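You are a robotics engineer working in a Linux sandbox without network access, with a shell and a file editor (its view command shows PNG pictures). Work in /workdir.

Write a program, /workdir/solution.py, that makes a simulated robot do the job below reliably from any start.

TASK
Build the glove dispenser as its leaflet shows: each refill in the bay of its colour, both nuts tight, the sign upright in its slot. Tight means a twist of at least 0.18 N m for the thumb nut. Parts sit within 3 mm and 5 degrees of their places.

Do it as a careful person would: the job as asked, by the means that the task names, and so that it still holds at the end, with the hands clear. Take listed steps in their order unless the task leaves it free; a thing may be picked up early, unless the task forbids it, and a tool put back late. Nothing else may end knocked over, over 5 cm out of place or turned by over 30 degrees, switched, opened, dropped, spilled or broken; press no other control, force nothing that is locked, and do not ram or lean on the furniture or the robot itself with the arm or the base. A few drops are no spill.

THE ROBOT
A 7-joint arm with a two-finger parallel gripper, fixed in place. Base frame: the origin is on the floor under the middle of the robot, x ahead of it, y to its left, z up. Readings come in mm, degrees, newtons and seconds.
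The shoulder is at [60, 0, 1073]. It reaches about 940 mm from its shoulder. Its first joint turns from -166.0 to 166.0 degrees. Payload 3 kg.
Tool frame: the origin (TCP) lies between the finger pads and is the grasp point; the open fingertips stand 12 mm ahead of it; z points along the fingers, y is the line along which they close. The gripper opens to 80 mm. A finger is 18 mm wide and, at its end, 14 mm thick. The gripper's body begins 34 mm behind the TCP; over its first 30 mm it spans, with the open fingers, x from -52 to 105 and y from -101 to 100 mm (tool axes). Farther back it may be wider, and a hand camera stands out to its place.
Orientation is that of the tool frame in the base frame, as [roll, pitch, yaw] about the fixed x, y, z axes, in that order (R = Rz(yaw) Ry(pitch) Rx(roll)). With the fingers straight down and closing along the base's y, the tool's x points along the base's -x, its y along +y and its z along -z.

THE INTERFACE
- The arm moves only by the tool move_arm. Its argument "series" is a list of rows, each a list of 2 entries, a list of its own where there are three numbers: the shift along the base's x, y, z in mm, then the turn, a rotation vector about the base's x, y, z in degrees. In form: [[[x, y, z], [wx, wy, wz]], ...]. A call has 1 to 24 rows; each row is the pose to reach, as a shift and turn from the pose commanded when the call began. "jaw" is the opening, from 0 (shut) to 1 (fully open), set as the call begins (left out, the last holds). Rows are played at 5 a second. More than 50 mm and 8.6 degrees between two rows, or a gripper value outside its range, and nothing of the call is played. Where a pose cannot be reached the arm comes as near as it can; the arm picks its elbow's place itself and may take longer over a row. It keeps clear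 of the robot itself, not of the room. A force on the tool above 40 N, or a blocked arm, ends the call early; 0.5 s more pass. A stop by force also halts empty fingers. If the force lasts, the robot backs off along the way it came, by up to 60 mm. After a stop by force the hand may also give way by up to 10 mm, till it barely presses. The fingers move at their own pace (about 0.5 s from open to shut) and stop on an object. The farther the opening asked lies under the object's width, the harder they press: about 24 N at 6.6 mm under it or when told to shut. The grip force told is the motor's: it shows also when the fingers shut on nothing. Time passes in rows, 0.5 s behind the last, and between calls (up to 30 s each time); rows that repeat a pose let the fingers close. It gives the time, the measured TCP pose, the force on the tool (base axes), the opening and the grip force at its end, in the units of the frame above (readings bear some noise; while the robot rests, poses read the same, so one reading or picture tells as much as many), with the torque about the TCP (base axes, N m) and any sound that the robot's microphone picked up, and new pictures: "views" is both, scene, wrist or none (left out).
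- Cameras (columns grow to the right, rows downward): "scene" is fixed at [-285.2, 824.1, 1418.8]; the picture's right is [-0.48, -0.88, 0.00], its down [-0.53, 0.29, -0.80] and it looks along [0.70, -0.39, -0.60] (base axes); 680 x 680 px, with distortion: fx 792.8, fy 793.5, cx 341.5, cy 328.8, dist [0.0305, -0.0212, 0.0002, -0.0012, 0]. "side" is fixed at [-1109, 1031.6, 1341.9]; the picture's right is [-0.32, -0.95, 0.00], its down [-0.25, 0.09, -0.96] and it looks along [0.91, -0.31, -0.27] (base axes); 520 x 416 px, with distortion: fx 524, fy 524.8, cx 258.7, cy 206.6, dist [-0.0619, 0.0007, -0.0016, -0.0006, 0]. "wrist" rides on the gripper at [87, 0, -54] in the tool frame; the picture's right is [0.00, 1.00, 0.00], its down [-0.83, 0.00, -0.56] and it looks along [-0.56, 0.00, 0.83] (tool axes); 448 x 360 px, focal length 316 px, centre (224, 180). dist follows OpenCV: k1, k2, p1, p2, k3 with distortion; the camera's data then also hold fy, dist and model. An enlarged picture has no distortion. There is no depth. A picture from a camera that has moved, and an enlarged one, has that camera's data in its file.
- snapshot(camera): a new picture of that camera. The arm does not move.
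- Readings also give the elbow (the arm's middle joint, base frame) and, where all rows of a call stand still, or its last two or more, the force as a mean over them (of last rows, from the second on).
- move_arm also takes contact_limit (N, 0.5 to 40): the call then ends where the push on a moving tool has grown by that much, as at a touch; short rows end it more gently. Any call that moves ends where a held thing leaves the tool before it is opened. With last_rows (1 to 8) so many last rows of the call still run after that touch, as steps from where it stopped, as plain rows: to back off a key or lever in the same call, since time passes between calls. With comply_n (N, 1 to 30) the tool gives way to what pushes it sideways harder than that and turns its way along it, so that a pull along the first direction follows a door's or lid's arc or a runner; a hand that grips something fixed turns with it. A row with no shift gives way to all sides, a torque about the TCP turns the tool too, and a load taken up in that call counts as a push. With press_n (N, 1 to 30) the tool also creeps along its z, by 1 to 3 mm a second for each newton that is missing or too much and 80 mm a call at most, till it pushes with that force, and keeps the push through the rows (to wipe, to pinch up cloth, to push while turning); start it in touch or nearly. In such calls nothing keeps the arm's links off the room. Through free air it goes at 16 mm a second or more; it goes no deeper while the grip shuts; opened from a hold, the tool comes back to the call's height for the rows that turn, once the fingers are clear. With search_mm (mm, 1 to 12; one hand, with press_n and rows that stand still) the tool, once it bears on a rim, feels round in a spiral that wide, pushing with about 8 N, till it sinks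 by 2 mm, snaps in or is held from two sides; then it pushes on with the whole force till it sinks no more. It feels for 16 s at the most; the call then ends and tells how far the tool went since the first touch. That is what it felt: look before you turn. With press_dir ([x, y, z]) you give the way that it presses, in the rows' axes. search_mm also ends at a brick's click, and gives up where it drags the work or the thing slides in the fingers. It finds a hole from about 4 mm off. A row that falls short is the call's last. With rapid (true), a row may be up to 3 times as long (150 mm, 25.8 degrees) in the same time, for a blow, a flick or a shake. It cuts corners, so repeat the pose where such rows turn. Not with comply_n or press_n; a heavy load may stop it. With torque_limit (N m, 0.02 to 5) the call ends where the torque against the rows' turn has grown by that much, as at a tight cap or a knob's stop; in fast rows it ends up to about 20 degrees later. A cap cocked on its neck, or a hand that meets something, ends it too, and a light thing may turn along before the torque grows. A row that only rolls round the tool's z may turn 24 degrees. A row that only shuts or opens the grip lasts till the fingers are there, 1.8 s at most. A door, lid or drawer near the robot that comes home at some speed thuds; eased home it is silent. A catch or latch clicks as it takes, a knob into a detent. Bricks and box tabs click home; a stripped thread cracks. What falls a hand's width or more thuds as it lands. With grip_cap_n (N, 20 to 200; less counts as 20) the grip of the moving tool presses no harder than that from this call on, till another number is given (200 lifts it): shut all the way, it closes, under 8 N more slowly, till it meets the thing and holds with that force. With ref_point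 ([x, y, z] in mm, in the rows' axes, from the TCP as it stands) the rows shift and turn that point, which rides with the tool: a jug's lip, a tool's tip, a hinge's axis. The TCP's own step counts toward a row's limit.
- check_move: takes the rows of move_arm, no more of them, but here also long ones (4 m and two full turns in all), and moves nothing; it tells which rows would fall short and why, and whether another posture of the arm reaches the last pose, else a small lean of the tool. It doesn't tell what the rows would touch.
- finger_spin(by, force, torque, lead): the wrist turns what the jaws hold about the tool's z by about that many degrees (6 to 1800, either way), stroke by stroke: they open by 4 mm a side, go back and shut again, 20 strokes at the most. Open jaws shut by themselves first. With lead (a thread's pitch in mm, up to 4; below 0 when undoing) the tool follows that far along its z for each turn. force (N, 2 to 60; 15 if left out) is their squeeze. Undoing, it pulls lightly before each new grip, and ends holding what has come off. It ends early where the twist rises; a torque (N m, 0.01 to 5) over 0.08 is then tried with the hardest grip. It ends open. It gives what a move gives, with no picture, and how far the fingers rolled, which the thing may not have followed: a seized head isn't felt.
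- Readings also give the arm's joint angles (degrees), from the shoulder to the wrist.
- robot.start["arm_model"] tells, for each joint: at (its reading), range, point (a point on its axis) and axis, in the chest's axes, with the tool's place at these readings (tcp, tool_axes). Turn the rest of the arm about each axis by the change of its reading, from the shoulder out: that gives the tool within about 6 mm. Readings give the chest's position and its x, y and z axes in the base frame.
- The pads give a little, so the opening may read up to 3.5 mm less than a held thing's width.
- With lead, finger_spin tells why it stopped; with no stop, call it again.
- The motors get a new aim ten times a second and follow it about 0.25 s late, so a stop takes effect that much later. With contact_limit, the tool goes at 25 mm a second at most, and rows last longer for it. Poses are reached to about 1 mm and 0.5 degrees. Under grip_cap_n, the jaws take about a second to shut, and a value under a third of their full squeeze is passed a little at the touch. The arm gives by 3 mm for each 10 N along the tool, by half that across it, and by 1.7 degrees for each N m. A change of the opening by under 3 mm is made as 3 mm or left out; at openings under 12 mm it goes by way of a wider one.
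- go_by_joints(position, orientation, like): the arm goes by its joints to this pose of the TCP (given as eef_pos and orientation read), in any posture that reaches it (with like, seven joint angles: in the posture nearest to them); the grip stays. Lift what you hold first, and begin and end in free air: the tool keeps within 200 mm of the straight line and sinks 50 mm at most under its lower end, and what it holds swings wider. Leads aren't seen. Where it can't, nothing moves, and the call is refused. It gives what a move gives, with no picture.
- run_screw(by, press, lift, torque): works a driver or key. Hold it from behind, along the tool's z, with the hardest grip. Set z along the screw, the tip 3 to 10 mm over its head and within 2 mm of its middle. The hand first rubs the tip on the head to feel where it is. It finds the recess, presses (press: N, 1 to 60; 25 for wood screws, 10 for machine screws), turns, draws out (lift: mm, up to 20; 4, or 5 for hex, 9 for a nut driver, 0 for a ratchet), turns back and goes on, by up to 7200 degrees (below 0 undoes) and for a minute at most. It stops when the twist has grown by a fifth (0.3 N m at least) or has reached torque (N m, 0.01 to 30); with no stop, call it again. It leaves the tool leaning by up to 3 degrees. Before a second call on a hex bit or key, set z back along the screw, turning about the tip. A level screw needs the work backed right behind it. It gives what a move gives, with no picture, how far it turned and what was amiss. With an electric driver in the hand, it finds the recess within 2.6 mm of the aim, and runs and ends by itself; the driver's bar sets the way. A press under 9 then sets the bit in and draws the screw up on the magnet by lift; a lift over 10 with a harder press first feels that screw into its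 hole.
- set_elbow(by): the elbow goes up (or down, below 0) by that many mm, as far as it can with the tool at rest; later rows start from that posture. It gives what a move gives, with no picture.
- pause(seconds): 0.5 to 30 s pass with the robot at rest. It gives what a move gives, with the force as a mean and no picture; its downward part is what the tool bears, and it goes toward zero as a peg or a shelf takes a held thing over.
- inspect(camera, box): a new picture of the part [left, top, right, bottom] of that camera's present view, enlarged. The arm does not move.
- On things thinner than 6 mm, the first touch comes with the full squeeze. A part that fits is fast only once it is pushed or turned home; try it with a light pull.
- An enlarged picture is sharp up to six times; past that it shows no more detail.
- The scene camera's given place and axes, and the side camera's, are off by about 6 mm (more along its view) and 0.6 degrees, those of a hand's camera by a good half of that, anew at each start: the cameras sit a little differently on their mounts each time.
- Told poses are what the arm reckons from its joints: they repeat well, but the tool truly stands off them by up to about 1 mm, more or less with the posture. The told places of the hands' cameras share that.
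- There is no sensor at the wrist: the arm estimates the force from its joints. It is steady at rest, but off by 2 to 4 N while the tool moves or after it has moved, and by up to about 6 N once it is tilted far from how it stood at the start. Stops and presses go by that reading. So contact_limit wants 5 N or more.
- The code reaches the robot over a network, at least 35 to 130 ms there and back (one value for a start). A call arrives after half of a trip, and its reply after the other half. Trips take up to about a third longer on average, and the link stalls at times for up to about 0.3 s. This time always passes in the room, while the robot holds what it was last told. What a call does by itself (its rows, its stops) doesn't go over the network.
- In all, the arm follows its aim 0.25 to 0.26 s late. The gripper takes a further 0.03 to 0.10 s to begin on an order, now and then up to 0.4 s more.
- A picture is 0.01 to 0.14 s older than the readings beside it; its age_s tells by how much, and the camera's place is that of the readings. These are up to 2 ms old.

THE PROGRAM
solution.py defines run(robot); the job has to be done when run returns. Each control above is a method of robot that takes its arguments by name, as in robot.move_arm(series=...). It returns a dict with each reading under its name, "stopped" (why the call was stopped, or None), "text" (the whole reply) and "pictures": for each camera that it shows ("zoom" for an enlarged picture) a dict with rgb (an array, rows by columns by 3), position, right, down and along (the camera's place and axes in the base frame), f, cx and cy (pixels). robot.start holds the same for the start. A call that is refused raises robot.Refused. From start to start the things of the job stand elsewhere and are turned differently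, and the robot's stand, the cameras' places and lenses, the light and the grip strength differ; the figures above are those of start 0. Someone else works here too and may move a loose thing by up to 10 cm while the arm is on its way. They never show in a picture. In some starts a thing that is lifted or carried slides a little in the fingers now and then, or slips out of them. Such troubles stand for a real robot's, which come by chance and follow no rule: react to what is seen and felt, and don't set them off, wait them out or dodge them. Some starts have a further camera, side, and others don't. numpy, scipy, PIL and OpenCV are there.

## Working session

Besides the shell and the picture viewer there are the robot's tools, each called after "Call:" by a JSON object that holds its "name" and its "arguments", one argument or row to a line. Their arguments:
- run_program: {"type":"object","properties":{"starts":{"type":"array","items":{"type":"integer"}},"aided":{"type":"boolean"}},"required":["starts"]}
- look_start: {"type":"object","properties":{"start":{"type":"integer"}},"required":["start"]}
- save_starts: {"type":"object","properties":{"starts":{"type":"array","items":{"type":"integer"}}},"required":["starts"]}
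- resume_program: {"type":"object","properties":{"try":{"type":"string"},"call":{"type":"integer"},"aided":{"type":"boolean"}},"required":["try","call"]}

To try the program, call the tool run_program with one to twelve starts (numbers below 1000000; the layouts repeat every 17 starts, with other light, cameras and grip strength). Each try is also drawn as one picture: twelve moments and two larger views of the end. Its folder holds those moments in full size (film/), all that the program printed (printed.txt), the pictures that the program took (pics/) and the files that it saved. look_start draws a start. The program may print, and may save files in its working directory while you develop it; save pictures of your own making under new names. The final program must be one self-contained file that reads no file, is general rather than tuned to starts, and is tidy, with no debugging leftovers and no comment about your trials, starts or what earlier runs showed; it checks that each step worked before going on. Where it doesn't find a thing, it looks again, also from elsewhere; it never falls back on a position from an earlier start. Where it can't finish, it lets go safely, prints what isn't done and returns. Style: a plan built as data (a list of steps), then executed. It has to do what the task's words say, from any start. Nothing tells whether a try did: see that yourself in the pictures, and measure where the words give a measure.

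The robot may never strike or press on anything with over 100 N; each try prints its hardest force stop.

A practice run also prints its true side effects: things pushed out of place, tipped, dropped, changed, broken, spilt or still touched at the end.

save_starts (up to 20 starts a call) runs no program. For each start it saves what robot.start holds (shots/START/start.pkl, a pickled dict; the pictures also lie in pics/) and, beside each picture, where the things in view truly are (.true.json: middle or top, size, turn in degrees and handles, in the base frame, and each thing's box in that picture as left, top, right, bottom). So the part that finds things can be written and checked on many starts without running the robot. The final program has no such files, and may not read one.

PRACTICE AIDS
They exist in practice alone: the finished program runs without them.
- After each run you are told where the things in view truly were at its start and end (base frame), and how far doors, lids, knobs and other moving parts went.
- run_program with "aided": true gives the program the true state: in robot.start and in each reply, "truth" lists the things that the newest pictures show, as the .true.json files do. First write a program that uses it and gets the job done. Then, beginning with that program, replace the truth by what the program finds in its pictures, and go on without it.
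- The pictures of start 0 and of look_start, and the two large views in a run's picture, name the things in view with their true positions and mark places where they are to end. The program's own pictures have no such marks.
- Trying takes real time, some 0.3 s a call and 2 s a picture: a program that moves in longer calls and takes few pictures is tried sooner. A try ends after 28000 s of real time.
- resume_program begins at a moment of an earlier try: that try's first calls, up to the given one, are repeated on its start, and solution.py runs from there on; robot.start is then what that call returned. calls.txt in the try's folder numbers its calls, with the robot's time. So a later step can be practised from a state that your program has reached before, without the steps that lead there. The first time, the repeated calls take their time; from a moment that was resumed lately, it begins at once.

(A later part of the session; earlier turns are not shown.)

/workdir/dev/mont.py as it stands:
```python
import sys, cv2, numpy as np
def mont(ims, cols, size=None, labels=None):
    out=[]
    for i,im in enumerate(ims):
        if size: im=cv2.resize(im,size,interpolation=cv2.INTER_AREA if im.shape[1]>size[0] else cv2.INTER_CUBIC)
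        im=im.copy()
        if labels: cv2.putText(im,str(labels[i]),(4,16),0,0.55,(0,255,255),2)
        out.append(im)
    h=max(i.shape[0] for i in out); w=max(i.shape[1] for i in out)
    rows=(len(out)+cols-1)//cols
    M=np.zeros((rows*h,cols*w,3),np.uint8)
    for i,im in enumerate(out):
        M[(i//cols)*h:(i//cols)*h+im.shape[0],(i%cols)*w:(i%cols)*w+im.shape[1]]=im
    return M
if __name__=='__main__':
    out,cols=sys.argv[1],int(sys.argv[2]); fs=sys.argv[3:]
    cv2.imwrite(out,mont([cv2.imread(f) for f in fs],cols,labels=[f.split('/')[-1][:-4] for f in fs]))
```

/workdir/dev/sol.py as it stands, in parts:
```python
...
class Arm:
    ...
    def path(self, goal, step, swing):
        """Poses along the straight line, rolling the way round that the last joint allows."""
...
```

Call:
{"name": "run_program", "arguments": {
  "starts": [0,1,2,3,4,5,7,8,9],
  "aided": true
}}

```text
start 0: the program ran to its end; ended at 25 s after 18 calls; force stops 0; side effects: none; picture: runs/009_start0/film.png
truly, at the start (base frame, mm): dispenser base middle [435.0, 480.0, 774.0], turned -47.0 degrees; side cheek middle [195.0, 643.0, 760.0], turned -41.0 degrees; side cheek middle [255.0, 591.0, 760.0], turned -41.0 degrees; blue glove refill middle [277.0, 778.0, 760.0], turned -41.0 degrees; green glove refill middle [327.0, 735.0, 760.0], turned -41.0 degrees; orange glove refill middle [377.0, 692.0, 760.0], turned -41.0 degrees; keeper bar middle [622.0, 351.0, 729.0], turned 37.0 degrees; gloves sign middle [730.0, 315.0, 791.0], turned 37.0 degrees; thumb nut middle [626.0, 245.0, 731.0], turned -53.0 degrees; thumb nut middle [578.0, 209.0, 731.0], turned -53.0 degrees
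truly, at the end (base frame, mm): dispenser base middle [435.0, 480.0, 774.0], turned -47.0 degrees; side cheek middle [195.0, 643.0, 760.0], turned -41.0 degrees; side cheek middle [255.0, 591.0, 760.0], turned -41.0 degrees; blue glove refill middle [277.0, 778.0, 760.0], turned -41.0 degrees; green glove refill middle [327.0, 735.0, 760.0], turned -41.0 degrees; orange glove refill middle [377.0, 692.0, 760.0], turned -41.0 degrees; keeper bar middle [622.0, 351.0, 729.0], turned 37.0 degrees; gloves sign middle [730.0, 315.0, 791.0], turned 37.0 degrees; thumb nut middle [626.0, 245.0, 731.0], turned -53.0 degrees; thumb nut middle [578.0, 209.0, 731.0], turned -53.0 degrees; refill tray middle [276.0, 676.0, 725.0], turned -41.0 degrees; dispenser fittings tray middle [651.0, 313.0, 729.0], turned -53.0 degrees; glove dispenser leaflet middle [862.0, 561.0, 853.0], turned -45.0 degrees

start 1: the program ran to its end; ended at 24 s after 18 calls; force stops 0; side effects: none; picture: runs/009_start1/film.png
truly, at the start (base frame, mm): dispenser base middle [266.0, 627.0, 774.0], turned 45.0 degrees; side cheek middle [-45.0, 710.0, 760.0], turned -47.0 degrees; side cheek middle [9.0, 651.0, 760.0], turned -47.0 degrees; blue glove refill middle [52.0, 834.0, 760.0], turned -47.0 degrees; green glove refill middle [97.0, 786.0, 760.0], turned -47.0 degrees; orange glove refill middle [141.0, 737.0, 760.0], turned -47.0 degrees; keeper bar middle [423.0, 500.0, 729.0], turned 39.0 degrees; gloves sign middle [532.0, 469.0, 791.0], turned 39.0 degrees; thumb nut middle [432.0, 394.0, 731.0], turned -51.0 degrees; thumb nut middle [386.0, 356.0, 731.0], turned -51.0 degrees; refill tray middle [39.0, 733.0, 725.0], turned -47.0 degrees
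truly, at the end (base frame, mm): dispenser base middle [266.0, 627.0, 774.0], turned 45.0 degrees; side cheek middle [-45.0, 710.0, 760.0], turned -47.0 degrees; side cheek middle [9.0, 651.0, 760.0], turned -47.0 degrees; blue glove refill middle [52.0, 834.0, 760.0], turned -47.0 degrees; green glove refill middle [97.0, 786.0, 760.0], turned -47.0 degrees; orange glove refill middle [141.0, 737.0, 760.0], turned -47.0 degrees; keeper bar middle [423.0, 500.0, 729.0], turned 39.0 degrees; gloves sign middle [532.0, 469.0, 791.0], turned 39.0 degrees; thumb nut middle [432.0, 394.0, 731.0], turned -51.0 degrees; thumb nut middle [386.0, 356.0, 731.0], turned -51.0 degrees; refill tray middle [39.0, 733.0, 725.0], turned -47.0 degrees; dispenser fittings tray middle [453.0, 463.0, 729.0], turned -51.0 degrees; glove dispenser leaflet middle [619.0, 701.0, 853.0], turned -45.0 degrees; desk organiser middle [370.0, 995.0, 776.0], turned -45.0 degrees; upper organiser drawer middle [304.0, 1054.0, 789.0], slid to 0.0 (shut 0.0, open 145.0)
truly, parts that move: upper organiser drawer slides from 0 (shut) to 145 (open) mm: 0 at the start, 0 to 0 on the way, 0 at the end

start 2: the program ran to its end; ended at 23 s after 18 calls; force stops 0; side effects: none; picture: runs/009_start2/film.png
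truly, at the start (base frame, mm): dispenser base middle [422.0, 446.0, 774.0], turned -46.0 degrees; side cheek middle [206.0, 652.0, 760.0], turned -46.0 degrees; side cheek middle [261.0, 594.0, 760.0], turned -46.0 degrees; blue glove refill middle [300.0, 779.0, 760.0], turned -46.0 degrees; green glove refill middle [346.0, 732.0, 760.0], turned -46.0 degrees; orange glove refill middle [391.0, 685.0, 760.0], turned -46.0 degrees; keeper bar middle [624.0, 339.0, 729.0], turned 54.0 degrees; gloves sign middle [737.0, 338.0, 791.0], turned 54.0 degrees; thumb nut middle [660.0, 239.0, 731.0], turned -36.0 degrees; thumb nut middle [625.0, 191.0, 731.0], turned -36.0 degrees
truly, at the end (base frame, mm): dispenser base middle [422.0, 446.0, 774.0], turned -46.0 degrees; side cheek middle [206.0, 652.0, 760.0], turned -46.0 degrees; side cheek middle [261.0, 594.0, 760.0], turned -46.0 degrees; blue glove refill middle [300.0, 779.0, 760.0], turned -46.0 degrees; green glove refill middle [346.0, 732.0, 760.0], turned -46.0 degrees; orange glove refill middle [391.0, 685.0, 760.0], turned -46.0 degrees; keeper bar middle [624.0, 339.0, 729.0], turned 54.0 degrees; gloves sign middle [737.0, 338.0, 791.0], turned 54.0 degrees; thumb nut middle [660.0, 239.0, 731.0], turned -36.0 degrees; thumb nut middle [625.0, 191.0, 731.0], turned -36.0 degrees; refill tray middle [290.0, 678.0, 725.0], turned -46.0 degrees; dispenser fittings tray middle [663.0, 311.0, 729.0], turned -36.0 degrees; glove dispenser leaflet middle [823.0, 569.0, 853.0], turned -45.0 degrees

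start 3: the program ran to its end; ended at 25 s after 18 calls; force stops 0; side effects: none; picture: runs/009_start3/film.png
truly, at the start (base frame, mm): dispenser base middle [435.0, 538.0, 774.0], turned 65.0 degrees; side cheek middle [122.0, 624.0, 760.0], turned -43.0 degrees; side cheek middle [180.0, 569.0, 760.0], turned -43.0 degrees; blue glove refill middle [210.0, 755.0, 760.0], turned -43.0 degrees; green glove refill middle [258.0, 710.0, 760.0], turned -43.0 degrees; orange glove refill middle [306.0, 664.0, 760.0], turned -43.0 degrees; keeper bar middle [599.0, 355.0, 729.0], turned 39.0 degrees; gloves sign middle [708.0, 325.0, 791.0], turned 39.0 degrees; thumb nut middle [608.0, 249.0, 731.0], turned -51.0 degrees; thumb nut middle [562.0, 211.0, 731.0], turned -51.0 degrees
truly, at the end (base frame, mm): dispenser base middle [435.0, 538.0, 774.0], turned 65.0 degrees; side cheek middle [122.0, 624.0, 760.0], turned -43.0 degrees; side cheek middle [180.0, 569.0, 760.0], turned -43.0 degrees; blue glove refill middle [210.0, 755.0, 760.0], turned -43.0 degrees; green glove refill middle [258.0, 710.0, 760.0], turned -43.0 degrees; orange glove refill middle [306.0, 664.0, 760.0], turned -43.0 degrees; keeper bar middle [599.0, 355.0, 729.0], turned 39.0 degrees; gloves sign middle [708.0, 325.0, 791.0], turned 39.0 degrees; thumb nut middle [608.0, 249.0, 731.0], turned -51.0 degrees; thumb nut middle [562.0, 211.0, 731.0], turned -51.0 degrees; refill tray middle [205.0, 653.0, 725.0], turned -43.0 degrees; glove dispenser leaflet middle [788.0, 605.0, 853.0], turned -45.0 degrees; dispenser fittings tray middle [629.0, 318.0, 729.0], turned -51.0 degrees; desk organiser middle [547.0, 890.0, 776.0], turned -45.0 degrees; upper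 organiser drawer middle [481.0, 948.0, 789.0], slid to 0.0 (shut 0.0, open 145.0); lower organiser drawer middle [481.0, 948.0, 739.0], slid to 0.0 (shut 0.0, open 145.0)
truly, parts that move: upper organiser drawer slides from 0 (shut) to 145 (open) mm: 0 at the start, 0 to 0 on the way, 0 at the end; lower organiser drawer slides from 0 (shut) to 145 (open) mm: 0 at the start, 0 to 0 on the way, 0 at the end

start 4: the program ran to its end; ended at 23 s after 18 calls; force stops 0; side effects: none; picture: runs/009_start4/film.png
truly, at the start (base frame, mm): dispenser base middle [468.0, 520.0, 774.0], turned -138.0 degrees; side cheek middle [150.0, 600.0, 760.0], turned -51.0 degrees; side cheek middle [200.0, 538.0, 760.0], turned -51.0 degrees; blue glove refill middle [256.0, 718.0, 760.0], turned -51.0 degrees; green glove refill middle [297.0, 666.0, 760.0], turned -51.0 degrees; orange glove refill middle [339.0, 614.0, 760.0], turned -51.0 degrees; keeper bar middle [611.0, 338.0, 729.0], turned 35.0 degrees; gloves sign middle [718.0, 300.0, 791.0], turned 35.0 degrees; thumb nut middle [613.0, 232.0, 731.0], turned -55.0 degrees; thumb nut middle [564.0, 197.0, 731.0], turned -55.0 degrees; refill tray middle [236.0, 617.0, 725.0], turned -51.0 degrees
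truly, at the end (base frame, mm): dispenser base middle [468.0, 520.0, 774.0], turned -138.0 degrees; side cheek middle [150.0, 600.0, 760.0], turned -51.0 degrees; side cheek middle [200.0, 538.0, 760.0], turned -51.0 degrees; blue glove refill middle [256.0, 718.0, 760.0], turned -51.0 degrees; green glove refill middle [297.0, 666.0, 760.0], turned -51.0 degrees; orange glove refill middle [339.0, 614.0, 760.0], turned -51.0 degrees; keeper bar middle [611.0, 338.0, 729.0], turned 35.0 degrees; gloves sign middle [718.0, 300.0, 791.0], turned 35.0 degrees; thumb nut middle [613.0, 232.0, 731.0], turned -55.0 degrees; thumb nut middle [564.0, 197.0, 731.0], turned -55.0 degrees; refill tray middle [236.0, 617.0, 725.0], turned -51.0 degrees; glove dispenser leaflet middle [820.0, 544.0, 853.0], turned -46.0 degrees; dispenser fittings tray middle [639.0, 299.0, 729.0], turned -55.0 degrees; desk organiser middle [582.0, 854.0, 776.0], turned -45.0 degrees; upper organiser drawer middle [517.0, 913.0, 789.0], slid to 0.0 (shut 0.0, open 145.0); lower organiser drawer middle [517.0, 913.0, 739.0], slid to 0.0 (shut 0.0, open 145.0)
truly, parts that move: upper organiser drawer slides from 0 (shut) to 145 (open) mm: 0 at the start, 0 to 0 on the way, 0 at the end; lower organiser drawer slides from 0 (shut) to 145 (open) mm: 0 at the start, 0 to 0 on the way, 0 at the end

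start 5: the program ran to its end; ended at 27 s after 18 calls; force stops 0; side effects: none; picture: runs/009_start5/film.png
truly, at the start (base frame, mm): dispenser base middle [494.0, 514.0, 774.0], turned -124.0 degrees; side cheek middle [167.0, 625.0, 760.0], turned -46.0 degrees; side cheek middle [223.0, 567.0, 760.0], turned -46.0 degrees; blue glove refill middle [261.0, 752.0, 760.0], turned -46.0 degrees; green glove refill middle [307.0, 704.0, 760.0], turned -46.0 degrees; orange glove refill middle [353.0, 657.0, 760.0], turned -46.0 degrees; keeper bar middle [658.0, 348.0, 729.0], turned 39.0 degrees; gloves sign middle [767.0, 317.0, 791.0], turned 39.0 degrees; thumb nut middle [667.0, 242.0, 731.0], turned -51.0 degrees; thumb nut middle [620.0, 204.0, 731.0], turned -51.0 degrees; dispenser fittings tray middle [688.0, 311.0, 729.0], turned -51.0 degrees
truly, at the end (base frame, mm): dispenser base middle [494.0, 514.0, 774.0], turned -124.0 degrees; side cheek middle [167.0, 625.0, 760.0], turned -46.0 degrees; side cheek middle [223.0, 567.0, 760.0], turned -46.0 degrees; blue glove refill middle [261.0, 752.0, 760.0], turned -46.0 degrees; green glove refill middle [307.0, 704.0, 760.0], turned -46.0 degrees; orange glove refill middle [353.0, 657.0, 760.0], turned -46.0 degrees; keeper bar middle [658.0, 348.0, 729.0], turned 39.0 degrees; gloves sign middle [767.0, 317.0, 791.0], turned 39.0 degrees; thumb nut middle [667.0, 242.0, 731.0], turned -51.0 degrees; thumb nut middle [620.0, 204.0, 731.0], turned -51.0 degrees; dispenser fittings tray middle [688.0, 311.0, 729.0], turned -51.0 degrees; refill tray middle [251.0, 650.0, 725.0], turned -46.0 degrees; glove dispenser leaflet middle [859.0, 604.0, 853.0], turned -45.0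 degrees; desk organiser middle [618.0, 889.0, 776.0], turned -45.0 degrees; upper organiser drawer middle [552.0, 948.0, 789.0], slid to 0.0 (shut 0.0, open 145.0)
truly, parts that move: upper organiser drawer slides from 0 (shut) to 145 (open) mm: 0 at the start, 0 to 0 on the way, 0 at the end

start 7: the program ran to its end; ended at 23 s after 18 calls; force stops 0; side effects: none; picture: runs/009_start7/film.png
truly, at the start (base frame, mm): dispenser base middle [522.0, 491.0, 774.0], turned 40.0 degrees; side cheek middle [239.0, 629.0, 760.0], turned -44.0 degrees; side cheek middle [297.0, 573.0, 760.0], turned -44.0 degrees; blue glove refill middle [329.0, 759.0, 760.0], turned -44.0 degrees; green glove refill middle [376.0, 713.0, 760.0], turned -44.0 degrees; orange glove refill middle [424.0, 667.0, 760.0], turned -44.0 degrees; keeper bar middle [658.0, 315.0, 729.0], turned 59.0 degrees; gloves sign middle [771.0, 322.0, 791.0], turned 59.0 degrees; thumb nut middle [701.0, 218.0, 731.0], turned -31.0 degrees; thumb nut middle [670.0, 166.0, 731.0], turned -31.0 degrees; dispenser fittings tray middle [699.0, 290.0, 729.0], turned -31.0 degrees
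truly, at the end (base frame, mm): dispenser base middle [522.0, 491.0, 774.0], turned 40.0 degrees; side cheek middle [239.0, 629.0, 760.0], turned -44.0 degrees; side cheek middle [297.0, 573.0, 760.0], turned -44.0 degrees; blue glove refill middle [329.0, 759.0, 760.0], turned -44.0 degrees; green glove refill middle [376.0, 713.0, 760.0], turned -44.0 degrees; orange glove refill middle [424.0, 667.0, 760.0], turned -44.0 degrees; keeper bar middle [658.0, 315.0, 729.0], turned 59.0 degrees; gloves sign middle [771.0, 322.0, 791.0], turned 59.0 degrees; thumb nut middle [701.0, 218.0, 731.0], turned -31.0 degrees; thumb nut middle [670.0, 166.0, 731.0], turned -31.0 degrees; dispenser fittings tray middle [699.0, 290.0, 729.0], turned -31.0 degrees; refill tray middle [322.0, 657.0, 725.0], turned -44.0 degrees; glove dispenser leaflet middle [892.0, 549.0, 853.0], turned -45.0 degrees; desk organiser middle [653.0, 854.0, 776.0], turned -45.0 degrees; upper organiser drawer middle [587.0, 913.0, 789.0], slid to 0.0 (shut 0.0, open 145.0)
truly, parts that move: upper organiser drawer slides from 0 (shut) to 145 (open) mm: 0 at the start, 0 to 0 on the way, 0 at the end; lower organiser drawer slides from 0 (shut) to 145 (open) mm: 0 at the start, 0 to 0 on the way, 0 at the end

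start 8: the program ran to its end; ended at 21 s after 18 calls; force stops 0; side effects: none; picture: runs/009_start8/film.png
truly, at the start (base frame, mm): dispenser base middle [476.0, 438.0, 774.0], turned 29.0 degrees; side cheek middle [282.0, 650.0, 760.0], turned -47.0 degrees; side cheek middle [337.0, 591.0, 760.0], turned -47.0 degrees; blue glove refill middle [378.0, 776.0, 760.0], turned -47.0 degrees; green glove refill middle [423.0, 728.0, 760.0], turned -47.0 degrees; orange glove refill middle [468.0, 680.0, 760.0], turned -47.0 degrees; keeper bar middle [652.0, 264.0, 729.0], turned 41.0 degrees; gloves sign middle [762.0, 237.0, 791.0], turned 41.0 degrees; thumb nut middle [665.0, 158.0, 731.0], turned -49.0 degrees; thumb nut middle [620.0, 119.0, 731.0], turned -49.0 degrees; dispenser fittings tray middle [684.0, 228.0, 729.0], turned -49.0 degrees
truly, at the end (base frame, mm): dispenser base middle [476.0, 438.0, 774.0], turned 29.0 degrees; side cheek middle [282.0, 650.0, 760.0], turned -47.0 degrees; side cheek middle [337.0, 591.0, 760.0], turned -47.0 degrees; blue glove refill middle [378.0, 776.0, 760.0], turned -47.0 degrees; green glove refill middle [423.0, 728.0, 760.0], turned -47.0 degrees; orange glove refill middle [468.0, 680.0, 760.0], turned -47.0 degrees; keeper bar middle [652.0, 264.0, 729.0], turned 41.0 degrees; gloves sign middle [762.0, 237.0, 791.0], turned 41.0 degrees; thumb nut middle [665.0, 158.0, 731.0], turned -49.0 degrees; thumb nut middle [620.0, 119.0, 731.0], turned -49.0 degrees; refill tray middle [366.0, 674.0, 725.0], turned -47.0 degrees; dispenser fittings tray middle [684.0, 228.0, 729.0], turned -49.0 degrees; glove dispenser leaflet middle [887.0, 539.0, 853.0], turned -47.0 degrees

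start 9: the program ran to its end; ended at 23 s after 18 calls; force stops 0; side effects: none; picture: runs/009_start9/film.png
truly, at the start (base frame, mm): dispenser base middle [338.0, 371.0, 774.0], turned 73.0 degrees; side cheek middle [91.0, 542.0, 760.0], turned -46.0 degrees; side cheek middle [147.0, 484.0, 760.0], turned -46.0 degrees; blue glove refill middle [185.0, 669.0, 760.0], turned -46.0 degrees; green glove refill middle [231.0, 622.0, 760.0], turned -46.0 degrees; orange glove refill middle [277.0, 575.0, 760.0], turned -46.0 degrees; keeper bar middle [515.0, 208.0, 729.0], turned 40.0 degrees; gloves sign middle [625.0, 178.0, 791.0], turned 40.0 degrees; thumb nut middle [526.0, 102.0, 731.0], turned -50.0 degrees; thumb nut middle [480.0, 63.0, 731.0], turned -50.0 degrees; refill tray middle [175.0, 567.0, 725.0], turned -46.0 degrees
truly, at the end (base frame, mm): dispenser base middle [338.0, 371.0, 774.0], turned 73.0 degrees; side cheek middle [91.0, 542.0, 760.0], turned -46.0 degrees; side cheek middle [147.0, 484.0, 760.0], turned -46.0 degrees; blue glove refill middle [185.0, 669.0, 760.0], turned -46.0 degrees; green glove refill middle [231.0, 622.0, 760.0], turned -46.0 degrees; orange glove refill middle [277.0, 575.0, 760.0], turned -46.0 degrees; keeper bar middle [515.0, 208.0, 729.0], turned 40.0 degrees; gloves sign middle [625.0, 178.0, 791.0], turned 40.0 degrees; thumb nut middle [526.0, 102.0, 731.0], turned -50.0 degrees; thumb nut middle [480.0, 63.0, 731.0], turned -50.0 degrees; refill tray middle [175.0, 567.0, 725.0], turned -46.0 degrees; dispenser fittings tray middle [546.0, 171.0, 729.0], turned -50.0 degrees; glove dispenser leaflet middle [716.0, 434.0, 853.0], turned -50.0 degrees
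```

```bash
cd /workdir; python3 - <<'E'
import sys,pickle,glob; sys.path.insert(0,'dev')
from mont import *
ims=[];f=[]
for s in (0,3,7,9):
    L=pickle.load(open(f'runs/009_start{s}/log.pkl','rb'))
    ims+=[l['pic']['rgb'][...,::-1] for l in L[:4]]
    if s==0:
        for l in L: 
            for t in l['truth']:
                if 'leaf' in t['name'] or 'tray' in t['name']: f.append(str(t))
print(set(f))
cv2.imwrite('v/a.png',mont(ims,4))
E
```

```text
{"{'name': 'refill tray', 'centre': [276.0, 676.0, 725.0], 'size': [200.0, 330.0, 11.0], 'yaw': -41.0, 'tilt': 0, 'foot_top_z': [720.0, 731.0]}", "{'name': 'dispenser fittings tray', 'centre': [651.0, 313.0, 729.0], 'size': [200.0, 330.0, 18.0], 'yaw': -53.0, 'tilt': 0, 'foot_top_z': [720.0, 738.0]}", "{'name': 'glove dispenser leaflet', 'centre': [862.0, 561.0, 853.0], 'size': [420.0, 193.0, 265.0], 'yaw': -45.0, 'tilt': 0, 'foot_top_z': [720.0, 985.0]}"}
```

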